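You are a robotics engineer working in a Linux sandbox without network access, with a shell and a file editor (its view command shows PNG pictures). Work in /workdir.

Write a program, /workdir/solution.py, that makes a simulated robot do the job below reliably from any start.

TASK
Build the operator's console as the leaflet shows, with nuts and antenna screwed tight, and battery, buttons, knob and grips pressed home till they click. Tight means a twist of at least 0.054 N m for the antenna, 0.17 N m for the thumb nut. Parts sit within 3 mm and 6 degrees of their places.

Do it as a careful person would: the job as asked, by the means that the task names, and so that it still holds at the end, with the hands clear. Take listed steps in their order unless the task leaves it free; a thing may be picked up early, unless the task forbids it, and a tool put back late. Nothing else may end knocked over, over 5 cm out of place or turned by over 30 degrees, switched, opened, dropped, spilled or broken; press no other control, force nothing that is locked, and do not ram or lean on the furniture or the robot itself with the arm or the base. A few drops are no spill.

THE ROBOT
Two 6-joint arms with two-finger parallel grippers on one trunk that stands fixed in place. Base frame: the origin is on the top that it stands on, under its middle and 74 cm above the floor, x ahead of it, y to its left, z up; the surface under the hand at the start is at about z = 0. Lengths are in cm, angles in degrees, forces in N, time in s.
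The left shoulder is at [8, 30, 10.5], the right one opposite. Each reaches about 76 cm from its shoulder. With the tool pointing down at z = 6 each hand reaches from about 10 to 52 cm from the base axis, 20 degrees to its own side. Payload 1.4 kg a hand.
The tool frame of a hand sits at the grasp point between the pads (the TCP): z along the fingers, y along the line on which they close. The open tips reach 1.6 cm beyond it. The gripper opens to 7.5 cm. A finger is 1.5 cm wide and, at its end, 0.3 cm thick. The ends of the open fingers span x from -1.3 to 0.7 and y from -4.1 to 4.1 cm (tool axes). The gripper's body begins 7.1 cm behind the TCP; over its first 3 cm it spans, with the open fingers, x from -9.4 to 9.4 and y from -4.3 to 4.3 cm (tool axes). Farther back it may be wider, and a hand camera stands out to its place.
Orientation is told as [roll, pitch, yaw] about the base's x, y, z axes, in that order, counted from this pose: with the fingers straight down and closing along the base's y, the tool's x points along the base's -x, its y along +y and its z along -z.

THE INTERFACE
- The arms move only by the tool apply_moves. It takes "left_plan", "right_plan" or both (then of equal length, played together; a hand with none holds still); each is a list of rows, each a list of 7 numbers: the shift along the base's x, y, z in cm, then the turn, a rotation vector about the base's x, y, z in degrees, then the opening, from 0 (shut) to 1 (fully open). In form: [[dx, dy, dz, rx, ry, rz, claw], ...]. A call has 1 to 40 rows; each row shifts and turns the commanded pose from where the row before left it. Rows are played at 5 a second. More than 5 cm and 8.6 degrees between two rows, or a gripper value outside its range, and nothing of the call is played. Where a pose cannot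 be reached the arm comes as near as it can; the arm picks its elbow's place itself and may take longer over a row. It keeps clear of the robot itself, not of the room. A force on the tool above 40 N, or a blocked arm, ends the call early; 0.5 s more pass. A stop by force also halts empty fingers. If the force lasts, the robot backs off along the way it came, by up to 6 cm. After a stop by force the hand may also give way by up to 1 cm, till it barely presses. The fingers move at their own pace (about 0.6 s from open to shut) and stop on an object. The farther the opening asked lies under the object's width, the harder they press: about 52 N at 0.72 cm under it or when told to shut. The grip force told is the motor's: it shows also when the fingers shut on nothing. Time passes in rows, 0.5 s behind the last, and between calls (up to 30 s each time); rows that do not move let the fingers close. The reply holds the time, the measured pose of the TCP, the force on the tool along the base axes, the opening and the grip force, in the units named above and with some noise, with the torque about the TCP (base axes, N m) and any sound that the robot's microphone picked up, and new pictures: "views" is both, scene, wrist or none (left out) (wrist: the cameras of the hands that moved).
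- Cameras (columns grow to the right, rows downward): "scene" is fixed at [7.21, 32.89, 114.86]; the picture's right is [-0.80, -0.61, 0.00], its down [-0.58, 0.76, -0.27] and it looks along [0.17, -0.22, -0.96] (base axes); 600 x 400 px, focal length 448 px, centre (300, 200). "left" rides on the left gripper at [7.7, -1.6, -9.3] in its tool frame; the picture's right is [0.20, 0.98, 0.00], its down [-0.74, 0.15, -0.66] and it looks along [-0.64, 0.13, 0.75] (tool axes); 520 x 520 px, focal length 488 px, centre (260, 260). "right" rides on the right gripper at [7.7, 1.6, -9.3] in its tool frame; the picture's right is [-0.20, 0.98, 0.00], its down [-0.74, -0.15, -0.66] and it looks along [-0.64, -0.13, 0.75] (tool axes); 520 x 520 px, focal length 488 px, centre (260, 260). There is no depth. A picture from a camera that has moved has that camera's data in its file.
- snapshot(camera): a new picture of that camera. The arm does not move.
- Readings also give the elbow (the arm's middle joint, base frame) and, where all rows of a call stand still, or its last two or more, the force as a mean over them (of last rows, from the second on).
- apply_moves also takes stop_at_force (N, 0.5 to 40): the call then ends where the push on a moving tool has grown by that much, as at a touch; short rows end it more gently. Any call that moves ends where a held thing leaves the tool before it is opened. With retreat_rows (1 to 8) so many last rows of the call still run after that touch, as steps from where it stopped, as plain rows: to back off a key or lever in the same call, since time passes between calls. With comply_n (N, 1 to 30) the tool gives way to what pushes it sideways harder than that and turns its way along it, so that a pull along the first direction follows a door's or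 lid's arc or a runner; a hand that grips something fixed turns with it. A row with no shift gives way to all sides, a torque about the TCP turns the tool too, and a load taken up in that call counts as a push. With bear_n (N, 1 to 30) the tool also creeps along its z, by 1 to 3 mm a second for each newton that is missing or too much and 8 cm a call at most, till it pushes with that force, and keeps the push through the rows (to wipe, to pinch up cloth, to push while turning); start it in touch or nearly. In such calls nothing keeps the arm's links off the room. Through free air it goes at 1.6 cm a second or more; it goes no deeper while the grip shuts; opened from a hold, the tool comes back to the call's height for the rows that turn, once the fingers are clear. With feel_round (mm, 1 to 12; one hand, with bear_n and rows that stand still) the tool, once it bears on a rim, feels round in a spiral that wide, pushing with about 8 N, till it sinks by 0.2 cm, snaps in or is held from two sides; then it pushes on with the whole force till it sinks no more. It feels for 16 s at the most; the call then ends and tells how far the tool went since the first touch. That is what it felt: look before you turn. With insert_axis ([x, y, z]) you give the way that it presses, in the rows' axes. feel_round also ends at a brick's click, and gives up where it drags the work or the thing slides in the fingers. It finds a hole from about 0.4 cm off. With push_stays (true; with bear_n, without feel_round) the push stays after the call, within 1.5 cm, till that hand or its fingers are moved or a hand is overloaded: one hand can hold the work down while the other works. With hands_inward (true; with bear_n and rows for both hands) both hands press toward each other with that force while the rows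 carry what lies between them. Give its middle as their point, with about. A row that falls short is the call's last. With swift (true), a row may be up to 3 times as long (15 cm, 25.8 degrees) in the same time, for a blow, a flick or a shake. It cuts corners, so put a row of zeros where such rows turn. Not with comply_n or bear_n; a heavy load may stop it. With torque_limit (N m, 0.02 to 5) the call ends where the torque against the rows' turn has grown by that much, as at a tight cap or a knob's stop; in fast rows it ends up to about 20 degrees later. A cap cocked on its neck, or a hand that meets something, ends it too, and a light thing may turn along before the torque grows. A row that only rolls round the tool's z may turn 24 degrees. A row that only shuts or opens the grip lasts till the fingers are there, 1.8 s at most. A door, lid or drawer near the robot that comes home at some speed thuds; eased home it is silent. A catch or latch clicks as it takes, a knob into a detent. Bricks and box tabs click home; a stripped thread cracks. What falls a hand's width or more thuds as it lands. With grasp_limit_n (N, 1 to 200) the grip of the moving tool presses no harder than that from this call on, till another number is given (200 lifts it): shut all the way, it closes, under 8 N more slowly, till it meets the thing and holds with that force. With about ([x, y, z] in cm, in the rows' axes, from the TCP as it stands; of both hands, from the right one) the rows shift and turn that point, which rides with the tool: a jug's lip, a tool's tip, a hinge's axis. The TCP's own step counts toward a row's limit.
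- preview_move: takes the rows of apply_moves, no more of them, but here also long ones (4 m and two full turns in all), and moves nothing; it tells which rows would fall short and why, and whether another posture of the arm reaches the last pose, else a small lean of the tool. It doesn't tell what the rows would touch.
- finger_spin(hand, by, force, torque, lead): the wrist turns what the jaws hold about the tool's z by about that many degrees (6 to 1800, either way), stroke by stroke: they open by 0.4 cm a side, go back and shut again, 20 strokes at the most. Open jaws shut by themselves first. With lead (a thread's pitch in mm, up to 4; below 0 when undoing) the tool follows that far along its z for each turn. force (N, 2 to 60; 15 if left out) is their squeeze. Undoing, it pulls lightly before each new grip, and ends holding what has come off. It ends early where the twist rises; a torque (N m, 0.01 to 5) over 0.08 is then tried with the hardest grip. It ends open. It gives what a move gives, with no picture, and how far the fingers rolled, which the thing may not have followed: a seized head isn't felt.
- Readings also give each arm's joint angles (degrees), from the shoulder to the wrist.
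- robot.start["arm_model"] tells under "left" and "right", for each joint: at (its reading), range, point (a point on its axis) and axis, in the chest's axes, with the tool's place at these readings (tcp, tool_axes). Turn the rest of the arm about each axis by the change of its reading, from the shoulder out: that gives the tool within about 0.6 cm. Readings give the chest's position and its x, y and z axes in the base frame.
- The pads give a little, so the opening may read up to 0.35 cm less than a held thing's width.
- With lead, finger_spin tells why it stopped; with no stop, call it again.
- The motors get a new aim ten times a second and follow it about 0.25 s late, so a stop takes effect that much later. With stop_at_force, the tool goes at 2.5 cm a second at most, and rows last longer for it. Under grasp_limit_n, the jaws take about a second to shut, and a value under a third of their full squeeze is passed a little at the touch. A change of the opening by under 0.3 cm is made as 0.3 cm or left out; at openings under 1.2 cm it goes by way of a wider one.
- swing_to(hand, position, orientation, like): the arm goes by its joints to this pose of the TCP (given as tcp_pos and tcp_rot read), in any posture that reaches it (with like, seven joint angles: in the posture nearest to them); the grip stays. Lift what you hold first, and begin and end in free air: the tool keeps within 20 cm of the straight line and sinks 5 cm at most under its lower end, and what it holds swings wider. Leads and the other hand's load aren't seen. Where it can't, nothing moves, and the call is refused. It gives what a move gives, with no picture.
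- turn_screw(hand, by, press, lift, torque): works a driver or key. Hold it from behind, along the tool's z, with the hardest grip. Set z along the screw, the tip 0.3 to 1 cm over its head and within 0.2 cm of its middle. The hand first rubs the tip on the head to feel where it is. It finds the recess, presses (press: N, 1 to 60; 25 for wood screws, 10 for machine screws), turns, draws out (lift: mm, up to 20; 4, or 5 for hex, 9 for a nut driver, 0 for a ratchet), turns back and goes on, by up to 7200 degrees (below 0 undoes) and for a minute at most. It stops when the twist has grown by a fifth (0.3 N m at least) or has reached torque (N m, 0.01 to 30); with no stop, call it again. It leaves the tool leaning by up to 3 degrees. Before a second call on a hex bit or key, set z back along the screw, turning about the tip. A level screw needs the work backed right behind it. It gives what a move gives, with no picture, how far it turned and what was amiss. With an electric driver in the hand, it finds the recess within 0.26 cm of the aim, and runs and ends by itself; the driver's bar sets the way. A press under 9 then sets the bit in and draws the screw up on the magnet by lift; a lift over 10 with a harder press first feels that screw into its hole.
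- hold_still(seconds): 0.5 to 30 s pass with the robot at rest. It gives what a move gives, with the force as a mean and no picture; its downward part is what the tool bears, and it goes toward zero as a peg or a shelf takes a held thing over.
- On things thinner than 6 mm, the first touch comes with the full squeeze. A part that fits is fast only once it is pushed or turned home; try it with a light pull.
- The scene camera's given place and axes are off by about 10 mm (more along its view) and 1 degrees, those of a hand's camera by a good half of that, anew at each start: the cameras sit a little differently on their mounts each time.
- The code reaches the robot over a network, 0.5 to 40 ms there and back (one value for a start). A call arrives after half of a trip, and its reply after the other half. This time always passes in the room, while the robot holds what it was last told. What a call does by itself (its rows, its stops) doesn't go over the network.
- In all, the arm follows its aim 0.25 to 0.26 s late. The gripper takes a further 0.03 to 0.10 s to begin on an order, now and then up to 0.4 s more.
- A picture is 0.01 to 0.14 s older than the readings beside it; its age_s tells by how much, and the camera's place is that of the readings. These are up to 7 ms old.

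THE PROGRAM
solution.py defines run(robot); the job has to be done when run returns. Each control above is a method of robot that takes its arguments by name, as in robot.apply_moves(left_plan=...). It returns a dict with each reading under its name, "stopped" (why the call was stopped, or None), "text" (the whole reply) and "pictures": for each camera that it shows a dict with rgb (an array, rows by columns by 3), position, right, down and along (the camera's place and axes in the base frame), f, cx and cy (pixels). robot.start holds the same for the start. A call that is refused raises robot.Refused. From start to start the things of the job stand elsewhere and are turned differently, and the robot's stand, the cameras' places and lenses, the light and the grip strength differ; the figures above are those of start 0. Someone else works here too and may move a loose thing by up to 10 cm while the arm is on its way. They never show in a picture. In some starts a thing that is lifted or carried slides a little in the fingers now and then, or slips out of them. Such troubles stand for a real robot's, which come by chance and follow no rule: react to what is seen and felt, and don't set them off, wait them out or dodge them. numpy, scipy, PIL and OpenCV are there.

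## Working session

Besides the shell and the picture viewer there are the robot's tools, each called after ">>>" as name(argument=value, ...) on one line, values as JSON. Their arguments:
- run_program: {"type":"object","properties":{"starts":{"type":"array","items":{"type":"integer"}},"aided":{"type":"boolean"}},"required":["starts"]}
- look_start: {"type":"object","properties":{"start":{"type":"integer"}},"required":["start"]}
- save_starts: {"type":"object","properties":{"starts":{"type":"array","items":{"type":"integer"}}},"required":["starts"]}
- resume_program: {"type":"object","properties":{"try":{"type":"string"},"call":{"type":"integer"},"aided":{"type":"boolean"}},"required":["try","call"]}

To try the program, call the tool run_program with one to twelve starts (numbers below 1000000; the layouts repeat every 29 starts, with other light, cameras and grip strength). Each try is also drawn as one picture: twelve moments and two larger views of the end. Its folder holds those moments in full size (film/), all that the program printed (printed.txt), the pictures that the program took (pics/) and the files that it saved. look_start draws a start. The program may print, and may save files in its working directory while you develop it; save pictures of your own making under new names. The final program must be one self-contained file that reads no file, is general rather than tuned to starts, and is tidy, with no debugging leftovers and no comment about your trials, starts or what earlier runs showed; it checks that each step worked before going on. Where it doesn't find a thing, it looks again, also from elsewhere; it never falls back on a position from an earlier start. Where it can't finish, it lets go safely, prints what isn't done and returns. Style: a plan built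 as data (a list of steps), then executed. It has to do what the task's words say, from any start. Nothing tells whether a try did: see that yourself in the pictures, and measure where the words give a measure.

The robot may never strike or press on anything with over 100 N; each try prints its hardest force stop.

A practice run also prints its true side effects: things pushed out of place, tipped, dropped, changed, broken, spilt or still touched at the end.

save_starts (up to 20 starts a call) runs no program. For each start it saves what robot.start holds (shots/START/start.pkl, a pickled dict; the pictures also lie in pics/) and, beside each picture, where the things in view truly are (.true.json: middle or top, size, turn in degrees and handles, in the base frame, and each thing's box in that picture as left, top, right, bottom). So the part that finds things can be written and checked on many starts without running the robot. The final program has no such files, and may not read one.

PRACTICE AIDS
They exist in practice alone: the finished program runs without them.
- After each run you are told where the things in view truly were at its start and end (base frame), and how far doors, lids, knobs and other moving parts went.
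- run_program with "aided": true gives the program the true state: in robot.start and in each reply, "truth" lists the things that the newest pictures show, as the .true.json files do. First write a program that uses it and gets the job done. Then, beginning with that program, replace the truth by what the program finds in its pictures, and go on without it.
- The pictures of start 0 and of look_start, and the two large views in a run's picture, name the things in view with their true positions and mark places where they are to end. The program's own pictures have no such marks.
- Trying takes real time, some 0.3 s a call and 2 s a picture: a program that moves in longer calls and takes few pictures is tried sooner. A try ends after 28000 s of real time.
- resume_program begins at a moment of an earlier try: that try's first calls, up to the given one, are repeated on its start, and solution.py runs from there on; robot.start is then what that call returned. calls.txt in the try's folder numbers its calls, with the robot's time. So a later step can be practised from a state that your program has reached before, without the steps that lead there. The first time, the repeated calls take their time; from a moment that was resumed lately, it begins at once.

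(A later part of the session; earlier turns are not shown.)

>>> run_program(starts=[2,7,10,14], aided=true)

```text
start 2: the program ran to its end; ended at 218 s after 88 calls; force stops 0; side effects: none; picture: runs/007_start2/film.png
truly, at the start (base frame, cm): circuit board middle [44.8, -34.6, 2.1], turned -178.0 degrees; face panel middle [39.9, 17.9, 1.0], turned -91.0 degrees; radio module middle [46.9, -11.4, 2.3], turned 149.0 degrees; joystick module middle [17.7, 3.5, 3.6], turned 87.0 degrees; dust boot middle [27.0, 16.9, 1.0], turned 179.0 degrees; joystick module middle [11.7, -14.4, 3.6], turned 76.0 degrees; dust boot middle [15.4, -44.0, 1.0], turned -16.0 degrees; battery middle [49.0, -5.1, 1.2], turned -34.0 degrees; antenna middle [30.3, -54.1, 3.1], turned -51.0 degrees; ball grip middle [10.0, 15.2, 1.4], turned 27.0 degrees; thumb nut middle [20.5, -17.5, 0.8], turned 102.0 degrees; thumb nut middle [41.5, -45.7, 0.8], turned 85.0 degrees; green button middle [32.5, -30.1, 0.7], turned 108.0 degrees; yellow button middle [27.8, 4.4, 0.7], turned -60.0 degrees; blue button middle [49.6, -19.3, 0.7], turned -1.0 degrees; white button middle [20.3, -4.4, 0.7], turned -31.0 degrees
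truly, at the end (base frame, cm): circuit board middle [44.8, -34.6, 2.1], turned -178.0 degrees; face panel middle [39.9, 17.9, 1.0], turned -91.0 degrees; radio module middle [46.9, -11.4, 2.3], turned 149.0 degrees; joystick module middle [17.7, 3.5, 3.6], turned 87.0 degrees; dust boot middle [27.0, 16.9, 1.0], turned 179.0 degrees; joystick module middle [11.7, -14.4, 3.6], turned 76.0 degrees; battery middle [49.0, -5.1, 1.2], turned -34.0 degrees; antenna middle [30.3, -54.1, 3.1], turned -51.0 degrees; ball grip middle [10.0, 15.2, 1.4], turned 27.0 degrees; thumb nut middle [20.5, -17.5, 0.8], turned 102.0 degrees; ball grip middle [17.8, -34.0, 1.4], turned 121.0 degrees; thumb nut middle [41.5, -45.7, 0.8], turned 85.0 degrees; green button middle [32.5, -30.1, 0.7], turned 108.0 degrees; yellow button middle [27.8, 4.4, 0.7], turned -60.0 degrees; blue button middle [49.6, -19.3, 0.7], turned -1.0 degrees; white button middle [20.3, -4.4, 0.7], turned -31.0 degrees

start 7: the program ran to its end; ended at 196 s after 82 calls; force stops 0; side effects: none; picture: runs/007_start7/film.png
truly, at the start (base frame, cm): circuit board middle [31.1, -39.8, 2.1], turned 4.0 degrees; face panel middle [45.2, 17.2, 1.0], turned -86.0 degrees; radio module middle [42.3, -29.5, 2.3], turned -42.0 degrees; joystick module middle [19.5, 14.4, 3.6], turned 158.0 degrees; dust boot middle [18.6, -4.0, 1.0], turned -45.0 degrees; joystick module middle [44.5, -38.0, 3.6], turned 18.0 degrees; dust boot middle [46.6, -12.6, 1.0], turned 141.0 degrees; battery middle [48.8, -0.8, 1.2], turned 128.0 degrees; antenna middle [40.2, -53.0, 3.1], turned -80.0 degrees; ball grip middle [9.4, 15.1, 1.4], turned 142.0 degrees; thumb nut middle [23.8, 5.0, 0.8],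 turned -33.0 degrees; ball grip middle [20.8, -53.3, 1.4], turned 179.0 degrees; thumb nut middle [51.5, -20.1, 0.8], turned 5.0 degrees; green button middle [12.6, -39.1, 0.7], turned -142.0 degrees; yellow button middle [31.7, 27.3, 0.7], turned 150.0 degrees; blue button middle [39.4, -60.5, 0.7], turned 145.0 degrees
truly, at the end (base frame, cm): circuit board middle [31.1, -39.8, 2.1], turned 4.0 degrees; face panel middle [45.2, 17.2, 1.0], turned -86.0 degrees; radio module middle [42.3, -29.5, 2.3], turned -42.0 degrees; joystick module middle [19.5, 14.4, 3.6], turned 158.0 degrees; dust boot middle [18.6, -4.0, 1.0], turned -45.0 degrees; joystick module middle [44.5, -38.0, 3.6], turned 18.0 degrees; dust boot middle [46.6, -12.6, 1.0], turned 141.0 degrees; battery middle [48.8, -0.8, 1.2], turned 128.0 degrees; antenna middle [40.2, -53.0, 3.1], turned -80.0 degrees; ball grip middle [9.4, 15.1, 1.4], turned 142.0 degrees; thumb nut middle [23.8, 5.0, 0.8], turned -33.0 degrees; ball grip middle [20.8, -53.3, 1.4], turned 179.0 degrees; thumb nut middle [51.5, -20.1, 0.8], turned 5.0 degrees; yellow button middle [31.7, 27.3, 0.7], turned 150.0 degrees; blue button middle [39.4, -60.5, 0.7], turned 145.0 degrees; white button middle [27.4, 25.2, 0.7], turned -65.0 degrees

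start 10: the program ran to its end; ended at 215 s after 81 calls; force stops 0; side effects: none; picture: runs/007_start10/film.png
truly, at the start (base frame, cm): circuit board middle [42.4, -20.7, 2.1], turned -90.0 degrees; face panel middle [45.9, 38.6, 1.0], turned -93.0 degrees; radio module middle [46.8, 4.0, 2.3], turned -12.0 degrees; joystick module middle [18.1, 12.6, 3.6], turned -170.0 degrees; joystick module middle [50.4, -7.5, 3.6], turned 147.0 degrees; dust boot middle [14.7, -8.6, 1.0], turned 164.0 degrees; battery middle [46.8, 10.2, 1.2], turned 73.0 degrees; antenna middle [30.9, -36.2, 3.1], turned -98.0 degrees; ball grip middle [19.2, 32.0, 1.4], turned -137.0 degrees; thumb nut middle [16.5, 23.6, 0.8], turned -58.0 degrees; ball grip middle [18.4, -1.4, 1.4], turned -179.0 degrees; thumb nut middle [14.3, 7.4, 0.8], turned -152.0 degrees; green button middle [35.0, -12.6, 0.7], turned -67.0 degrees; yellow button middle [53.5, 17.4, 0.7], turned -33.0 degrees; blue button middle [22.0, -24.3, 0.7], turned -179.0 degrees; white button middle [29.7, 24.9, 0.7], turned -86.0 degrees
truly, at the end (base frame, cm): circuit board middle [42.4, -20.7, 2.1], turned -90.0 degrees; face panel middle [45.9, 38.6, 1.0], turned -93.0 degrees; radio module middle [46.8, 4.0, 2.3], turned -12.0 degrees; joystick module middle [18.1, 12.6, 3.6], turned -170.0 degrees; dust boot middle [25.7, 34.7, 1.0], turned -57.0 degrees; joystick module middle [50.4, -7.5, 3.6], turned 147.0 degrees; dust boot middle [14.7, -8.6, 1.0], turned 164.0 degrees; battery middle [46.8, 10.2, 1.2], turned 73.0 degrees; antenna middle [30.9, -36.2, 3.1], turned -98.0 degrees; ball grip middle [19.2, 32.0, 1.4], turned -137.0 degrees; thumb nut middle [16.5, 23.6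, 0.8], turned -58.0 degrees; ball grip middle [18.4, -1.4, 1.4], turned -179.0 degrees; thumb nut middle [14.3, 7.4, 0.8], turned -152.0 degrees; green button middle [35.0, -12.6, 0.7], turned -67.0 degrees; yellow button middle [53.5, 17.4, 0.7], turned -33.0 degrees; blue button middle [22.0, -24.3, 0.7], turned -179.0 degrees

start 14: the program ran to its end; ended at 204 s after 84 calls; force stops 0; side effects: none; picture: runs/007_start14/film.png
truly, at the start (base frame, cm): circuit board middle [46.6, -8.6, 2.1], turned -88.0 degrees; face panel middle [51.2, 57.7, 1.0], turned -99.0 degrees; radio module middle [31.6, -12.0, 2.3], turned 27.0 degrees; joystick module middle [35.2, 42.7, 3.6], turned -11.0 degrees; dust boot middle [26.5, 46.2, 1.0], turned 96.0 degrees; joystick module middle [18.0, 22.1, 3.6], turned 168.0 degrees; dust boot middle [14.2, 12.6, 1.0], turned -2.0 degrees; battery middle [43.0, 38.3, 1.2], turned -169.0 degrees; antenna middle [38.0, -24.3, 3.1], turned -107.0 degrees; ball grip middle [35.6, 50.3, 1.4], turned 1.0 degrees; thumb nut middle [25.5, 61.8, 0.8], turned 111.0 degrees; ball grip middle [31.7, -21.1, 1.4], turned -101.0 degrees; thumb nut middle [25.4, -1.0, 0.8], turned -112.0 degrees; green button middle [18.0, -17.8, 0.7], turned 90.0 degrees; yellow button middle [17.7, 32.3, 0.7], turned -106.0 degrees; blue button middle [11.8, 0.9, 0.7], turned -51.0 degrees
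truly, at the end (base frame, cm): circuit board middle [46.6, -8.6, 2.1], turned -88.0 degrees; face panel middle [51.2, 57.7, 1.0], turned -99.0 degrees; radio module middle [31.6, -12.0, 2.3], turned 27.0 degrees; joystick module middle [35.2, 42.7, 3.6], turned -11.0 degrees; dust boot middle [26.5, 46.2, 1.0], turned 96.0 degrees; joystick module middle [18.0, 22.1, 3.6], turned 168.0 degrees; dust boot middle [14.2, 12.6, 1.0], turned -2.0 degrees; battery middle [43.0, 38.3, 1.2], turned -169.0 degrees; antenna middle [38.0, -24.3, 3.1], turned -107.0 degrees; ball grip middle [35.6, 50.3, 1.4], turned 1.0 degrees; thumb nut middle [25.5, 61.8, 0.8], turned 111.0 degrees; ball grip middle [31.7, -21.1, 1.4], turned -101.0 degrees; thumb nut middle [25.4, -1.0, 0.8], turned -112.0 degrees; green button middle [18.0, -17.8, 0.7], turned 90.0 degrees; yellow button middle [17.7, 32.3, 0.7], turned -106.0 degrees; blue button middle [11.8, 0.9, 0.7], turned -51.0 degrees
```

```bash
cd /workdir; cat > ld.py <<'E'
import pickle,cv2,numpy as np
def load(run):
    L=pickle.load(open(f'/workdir/runs/{run}/log.pkl','rb'))
    return L
def img(p): return cv2.imdecode(p['png'],1)
def sheet(ims,out,cols=4,scale=1,labels=None):
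    o=[]
    for i,im in enumerate(ims):
        if scale!=1: im=cv2.resize(im,None,fx=scale,fy=scale,interpolation=cv2.INTER_CUBIC if scale>1 else cv2.INTER_AREA)
        im=im.copy()
        if labels: cv2.putText(im,str(labels[i]),(3,14),0,0.5,(0,255,255),1)
        o.append(im)
    H=max(i.shape[0] for i in o);W=max(i.shape[1] for i in o)
    o=[np.pad(i,((0,H-i.shape[0]),(0,W-i.shape[1]),(0,0))) for i in o]
    while len(o)%cols: o.append(o[0]*0)
    cv2.imwrite(out,np.vstack([np.hstack(o[i:i+cols]) for i in range(0,len(o),cols)]))
def gam(im,g=0.6): return (255*(im/255.)**g).astype(np.uint8)
E
python3 -c "
from ld import *
L=load('007_start2')
I=[(i,d) for i,d in enumerate(L) if d['tag']=='case']
I=I[:6]+I[14:20]
sheet([gam(img(d['pictures'][d['hand']])) for i,d in I],'tmp/a.png',4,0.85,[i for i,d in I])
print([(i,d['tag']) for i,d in enumerate(L) if d['tag']!='case'])
print(L[5]['truth'][:3], len(L[5]['truth']))
"
```

```text
[(0, 'start'), (1, ''), (2, ''), (3, 'scene'), (18, 'face panel'), (19, 'face panel'), (20, 'face panel'), (21, 'face panel'), (22, 'face panel'), (23, 'face panel'), (24, 'face panel'), (25, 'face panel'), (26, 'joystick module'), (27, 'joystick module'), (28, 'dust boot'), (29, 'dust boot'), (30, 'ball grip'), (31, 'yellow button'), (32, 'yellow button'), (33, ''), (34, 'fingers'), (35, 'fingers'), (36, 'fingers'), (37, 'fingers'), (38, 'fingers'), (39, 'fingers'), (54, 'circuit board'), (55, 'circuit board'), (56, 'circuit board'), (57, 'circuit board'), (58, 'circuit board'), (59, 'circuit board'), (60, 'circuit board'), (61, 'circuit board'), (62, 'radio module'), (63, 'radio module'), (64, 'joystick module'), (65, 'joystick module'), (66, 'dust boot'), (67, 'dust boot'), (68, 'battery'), (69, 'battery'), (70, 'antenna'), (71, 'antenna'),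 (72, 'thumb nut'), (73, 'thumb nut'), (74, 'thumb nut'), (75, 'thumb nut'), (76, 'green button'), (77, 'green button'), (78, 'blue button'), (79, 'blue button'), (80, 'white button'), (81, 'white button'), (82, ''), (83, 'fingers'), (84, 'fingers'), (85, 'fingers'), (86, 'fingers'), (87, 'fingers'), (88, 'fingers')]
[{'name': 'circuit board', 'centre': [44.8, -34.6, 2.1], 'size': [10.4, 12.2, 4.1], 'yaw': -178.0, 'tilt': 0, 'foot_top_z': [0.0, 4.1]}, {'name': 'face panel', 'centre': [39.9, 17.9, 1.0], 'size': [25.0, 15.0, 1.9], 'yaw': -91.0, 'tilt': 0, 'foot_top_z': [0.0, 1.9]}, {'name': 'radio module', 'centre': [46.9, -11.4, 2.3], 'size': [3.6, 2.8, 4.6], 'yaw': 149.0, 'tilt': 0, 'foot_top_z': [0.0, 4.6]}] 16
```

View /workdir/tmp/a.png

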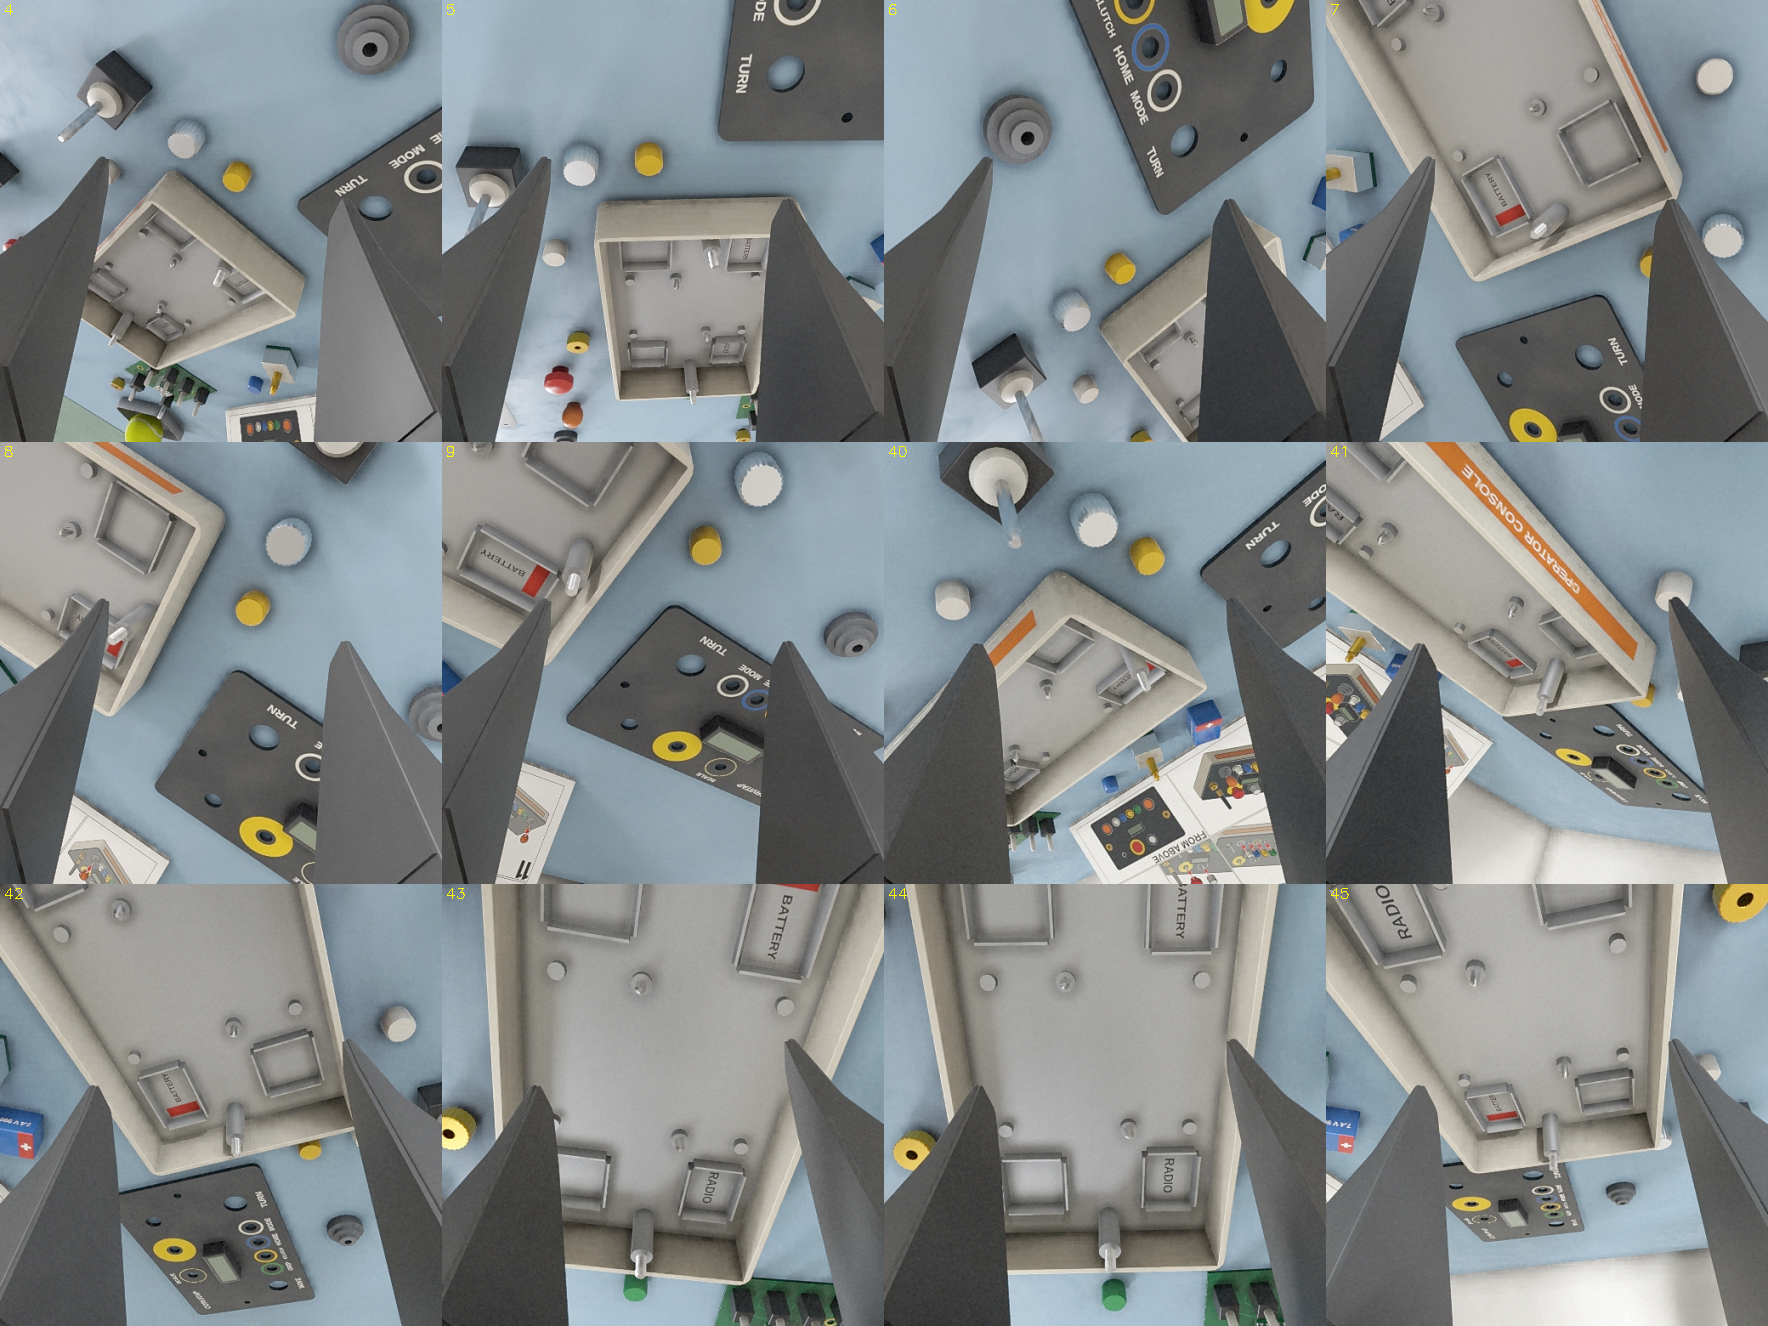

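```bash
cd /workdir; python3 -c "
from ld import *
ims=[];lab=[]
for r in ['007_start2','007_start7']:
  L=load(r)
  seen={}
  for i,d in enumerate(L):
    if d['tag'] not in('case','','start','scene','fingers','face panel','circuit board','blue button','yellow button'):
        seen[d['tag']]=seen.get(d['tag'],0)+1
        if seen[d['tag']]>2: continue
        im=gam(img(d['pictures'][d['hand']]))[::-1,::-1]
        ims.append(im[150:370,150:370]);lab.append(r[-1]+':%d'%i)
sheet(ims,'tmp/a.png',7,1.2,lab)
L=load('007_start2')
sheet([gam(img(L[i]['pictures'][L[i]['hand']]))[::-1,::-1] for i in (54,55,56,57,58,59,18,19)],'tmp/b.png',4,0.9)
"
```

```text
(no output)
```

View /workdir/tmp/a.png

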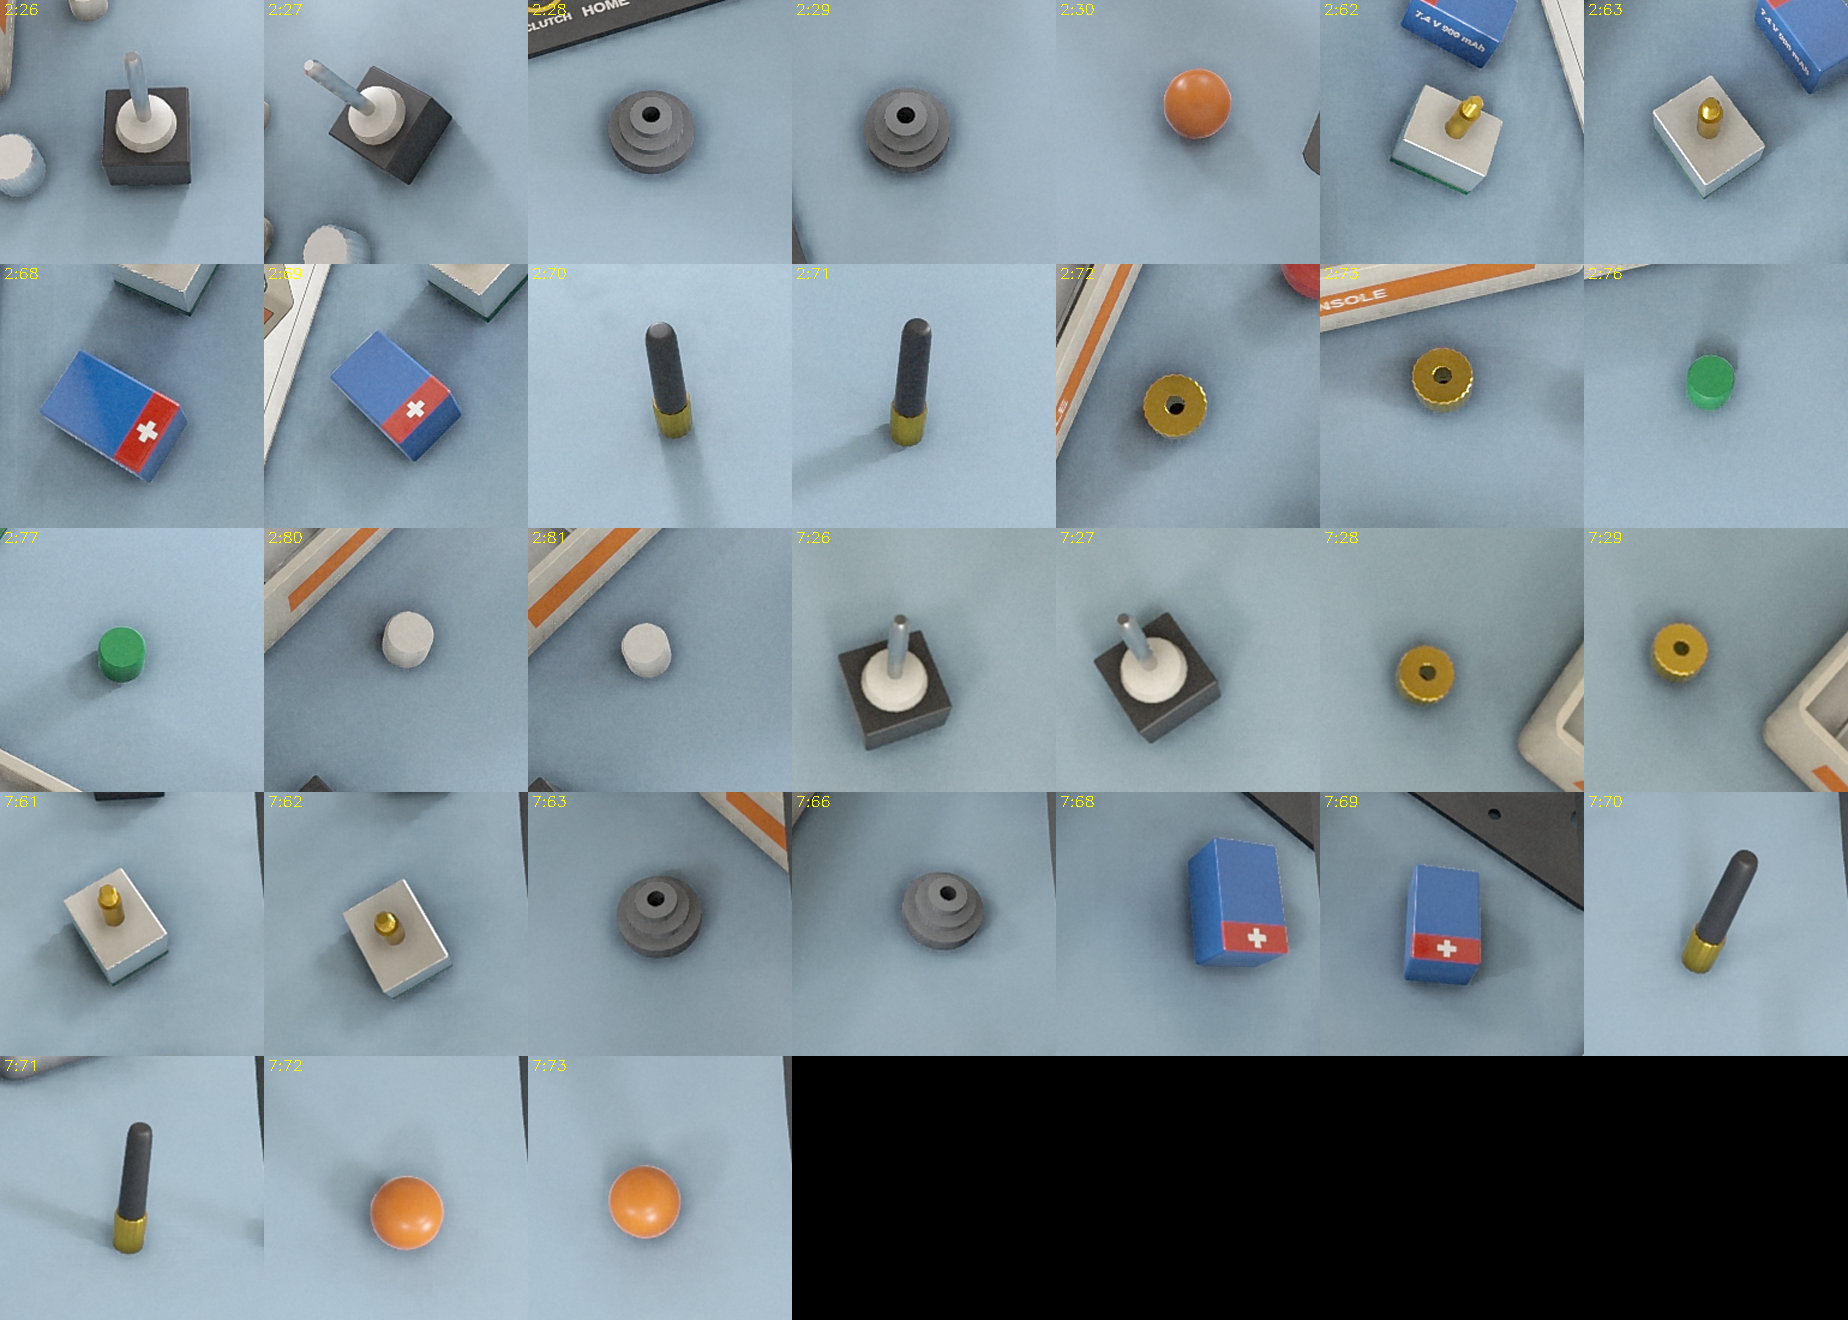

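View /workdir/tmp/b.png

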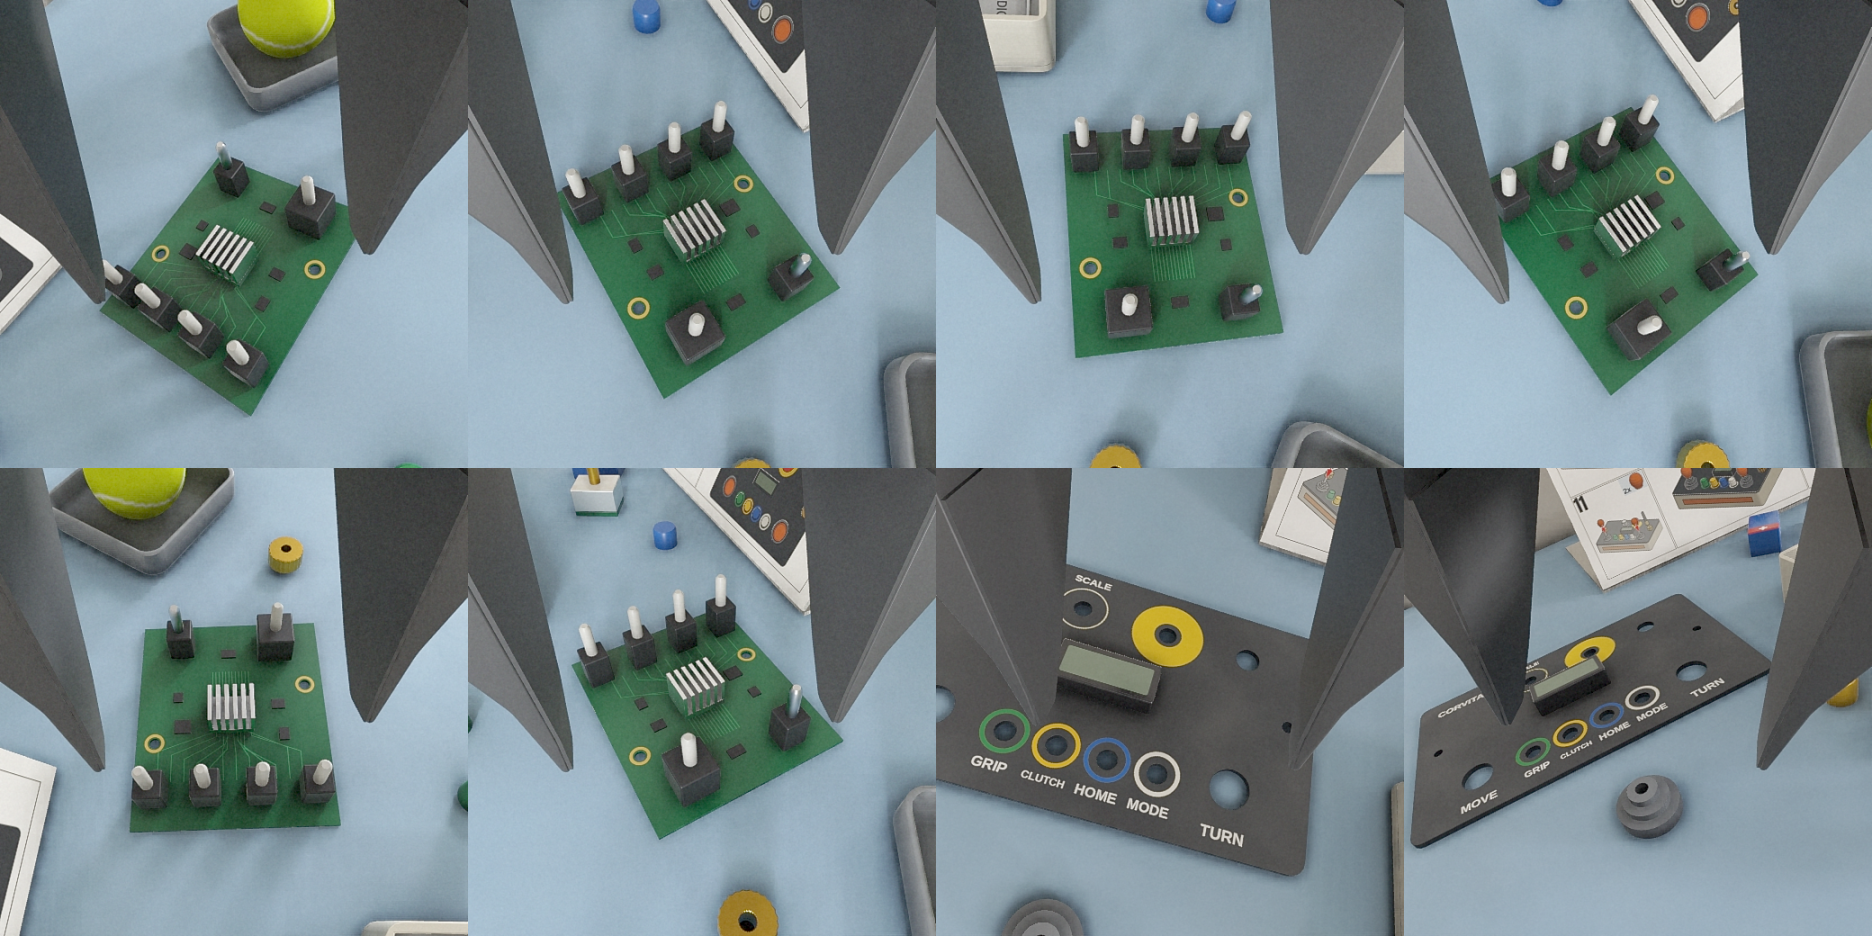

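```bash
cd /workdir; cat >> ld.py <<'E'
def cam(p): return np.array(p['position'],float),np.array([p['right'],p['down'],p['along']],float).T
def rectify(im,C,Rc,f,org,yaw,z,W,H,s,c=260):
    X,Y=np.meshgrid((np.arange(int(W*s))+.5)/s-W/2,H/2-(np.arange(int(H*s))+.5)/s)
    a=np.radians(yaw); P=np.stack([org[0]+X*np.cos(a)-Y*np.sin(a),org[1]+X*np.sin(a)+Y*np.cos(a),X*0+z],-1)
    Q=(P-C)@Rc
    o=cv2.remap(im,(c-.5+f*Q[...,0]/Q[...,2]).astype('f4'),(c-.5+f*Q[...,1]/Q[...,2]).astype('f4'),cv2.INTER_CUBIC)
    for x in range(-int(W/2),int(W/2)+1):
        for y in range(-int(H/2),int(H/2)+1):
            cv2.circle(o,(int((x+W/2)*s),int((H/2-y)*s)),2 if x%5==0 and y%5==0 else 1,(0,0,255) if x%5==0 or y%5==0 else (255,0,255),-1)
    return o
E
python3 -c "
from ld import *
ims=[]
for r in ['007_start7','007_start10','007_start14']:
  L=load(r)
  t=[t for t in L[0]['truth'] if t['name']=='face panel'][0]
  for i,d in enumerate(L):
    if d['tag']=='face panel':
      p=d['pictures'][d['hand']];C,R=cam(p)
      if R[2,2]<-.85: ims.append(rectify(gam(img(p)),C,R,p['f'],t['centre'],t['yaw'],.3,28,18,30))
print(len(ims))
sheet(ims[:4],'tmp/a.png',2)
"
```

```text
4
```

View /workdir/tmp/a.png

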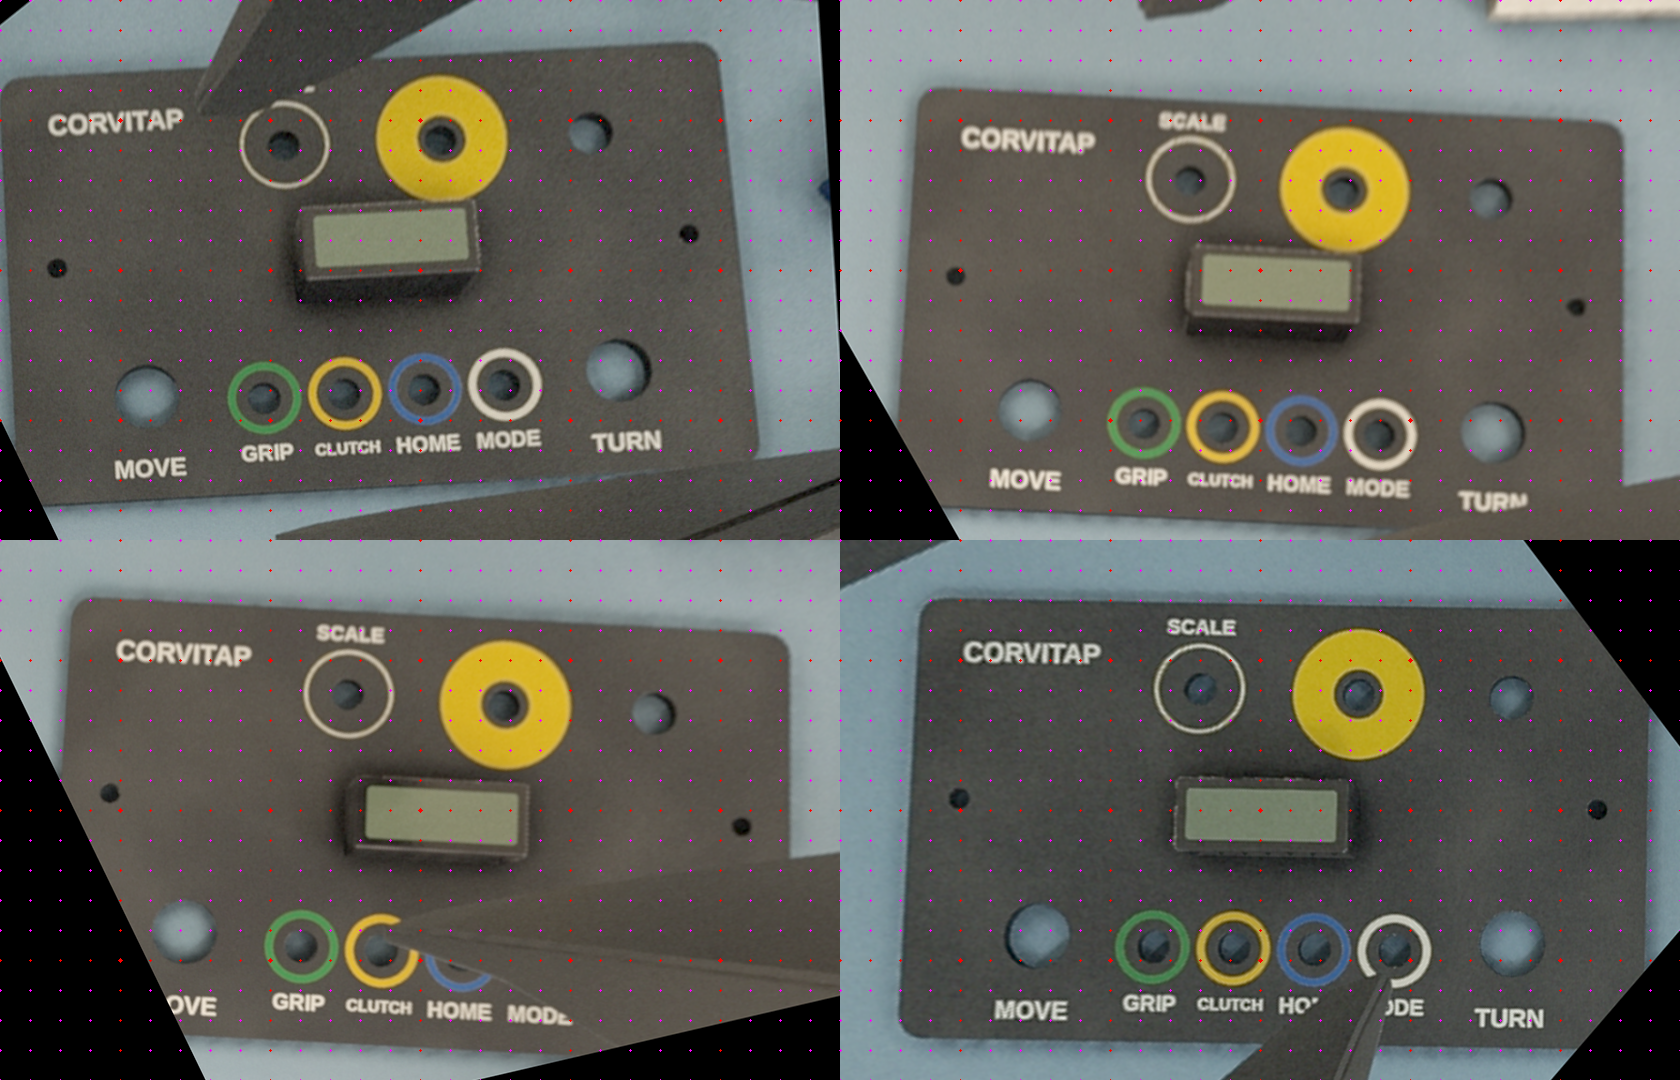

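```bash
cd /workdir; python3 -c "
from ld import *
ims=[];lab=[]
for r,o,y in [('007_start2',(32,-12),-90),('007_start7',(32,-14),-90),('007_start14',(32,6),-90),('007_start10',(32,6),-90)]:
  L=load(r)
  for i,d in enumerate(L):
    if d['tag']=='case':
      p=d['pictures'][d['hand']];C,R=cam(p)
      if R[2,2]<-.85: ims.append(gam(img(p)));lab.append(r[9:]+':%d'%i)
print(len(ims))
sheet(ims[:24],'tmp/a.png',6,.58,lab)
"
```

```text
21
```

View /workdir/tmp/a.png

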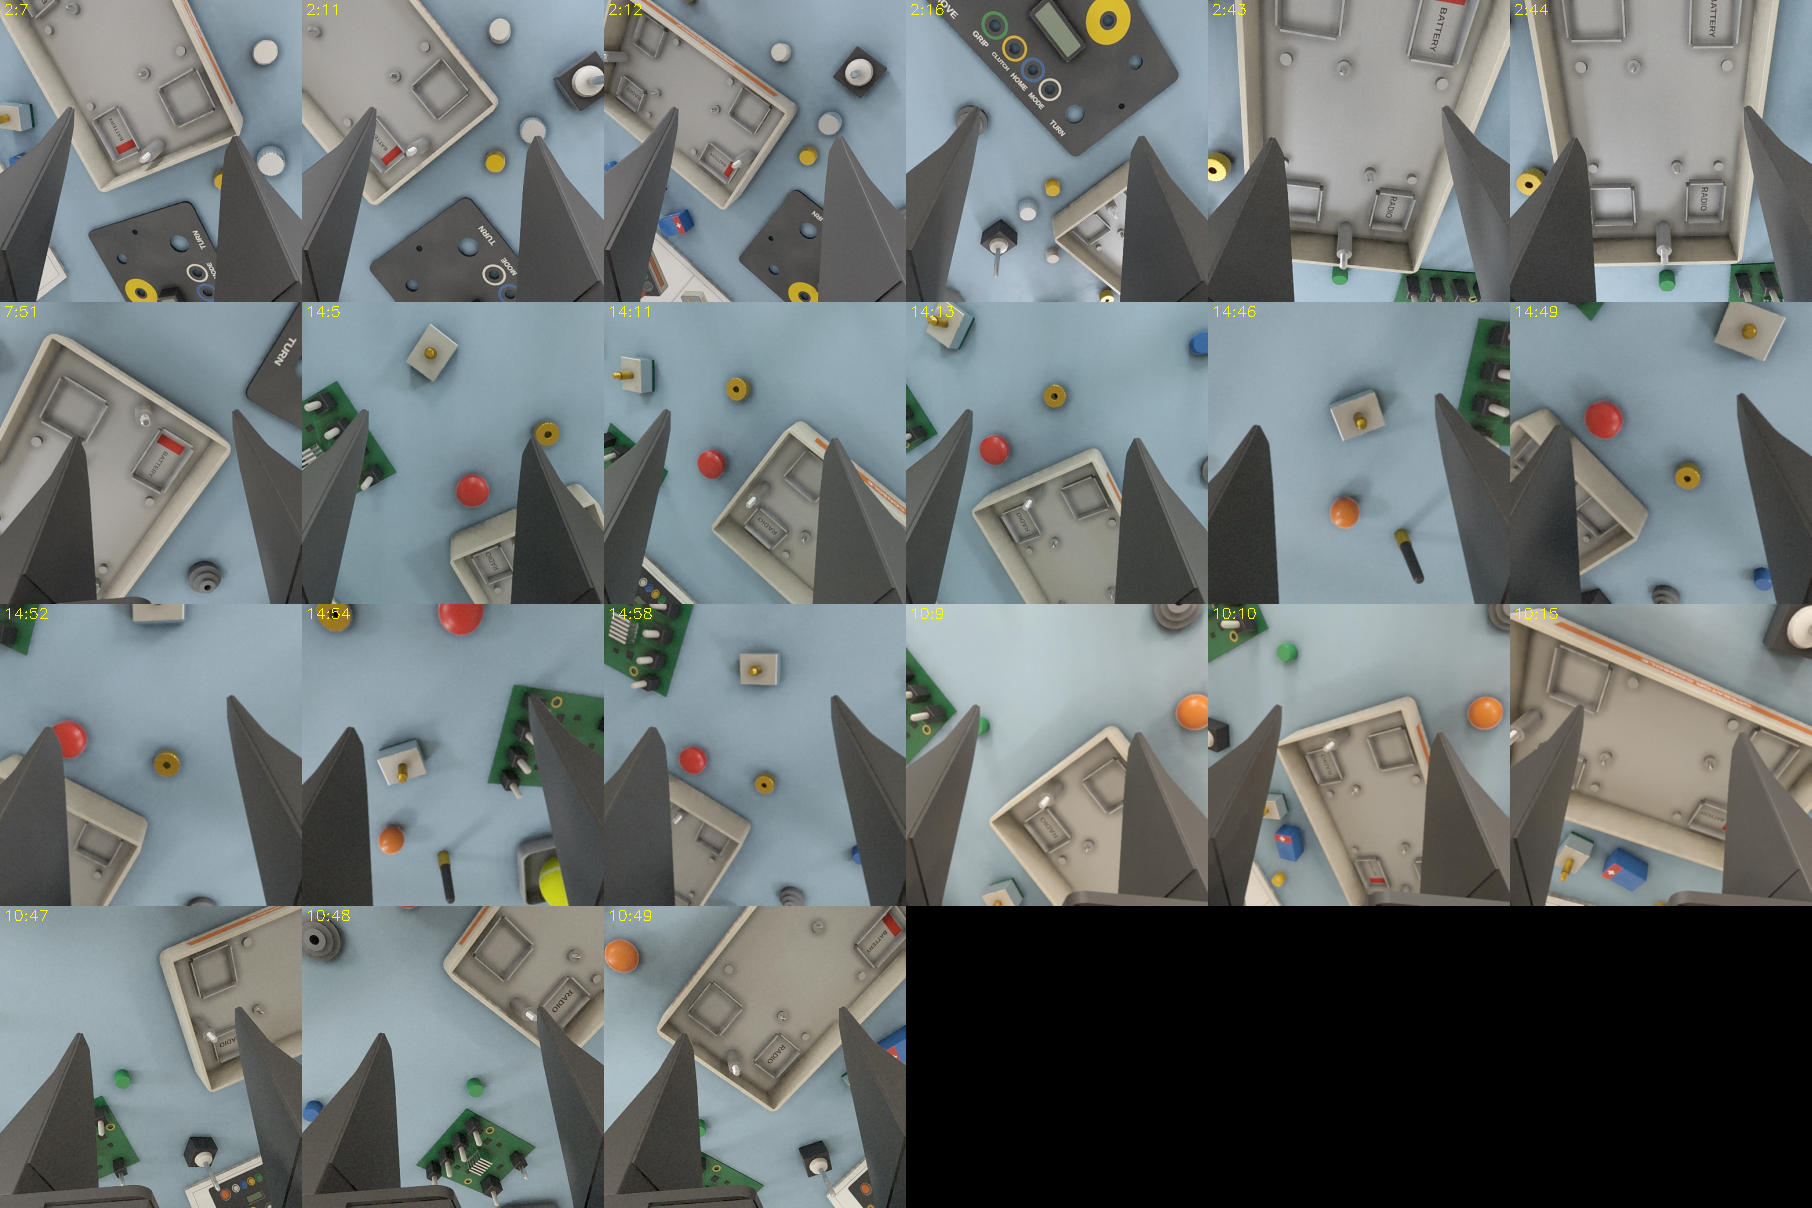

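```bash
cd /workdir; python3 -c "
from ld import *
L=load('007_start2');L7=load('007_start7')
g=lambda d:gam(img(d['pictures'][d['hand']]))
sheet([g(L[44]),g(L[9])],'tmp/a.png',2,1.8)
ims=[]
for i in (44,7):
  p=L[i]['pictures'][L[i]['hand']];C,R=cam(p)
  ims.append(rectify(gam(img(p)),C,R,p['f'],(32,-13),-90,1.0,30,20,31))
sheet(ims,'tmp/b.png',2)
"
```

```text
(no output)
```

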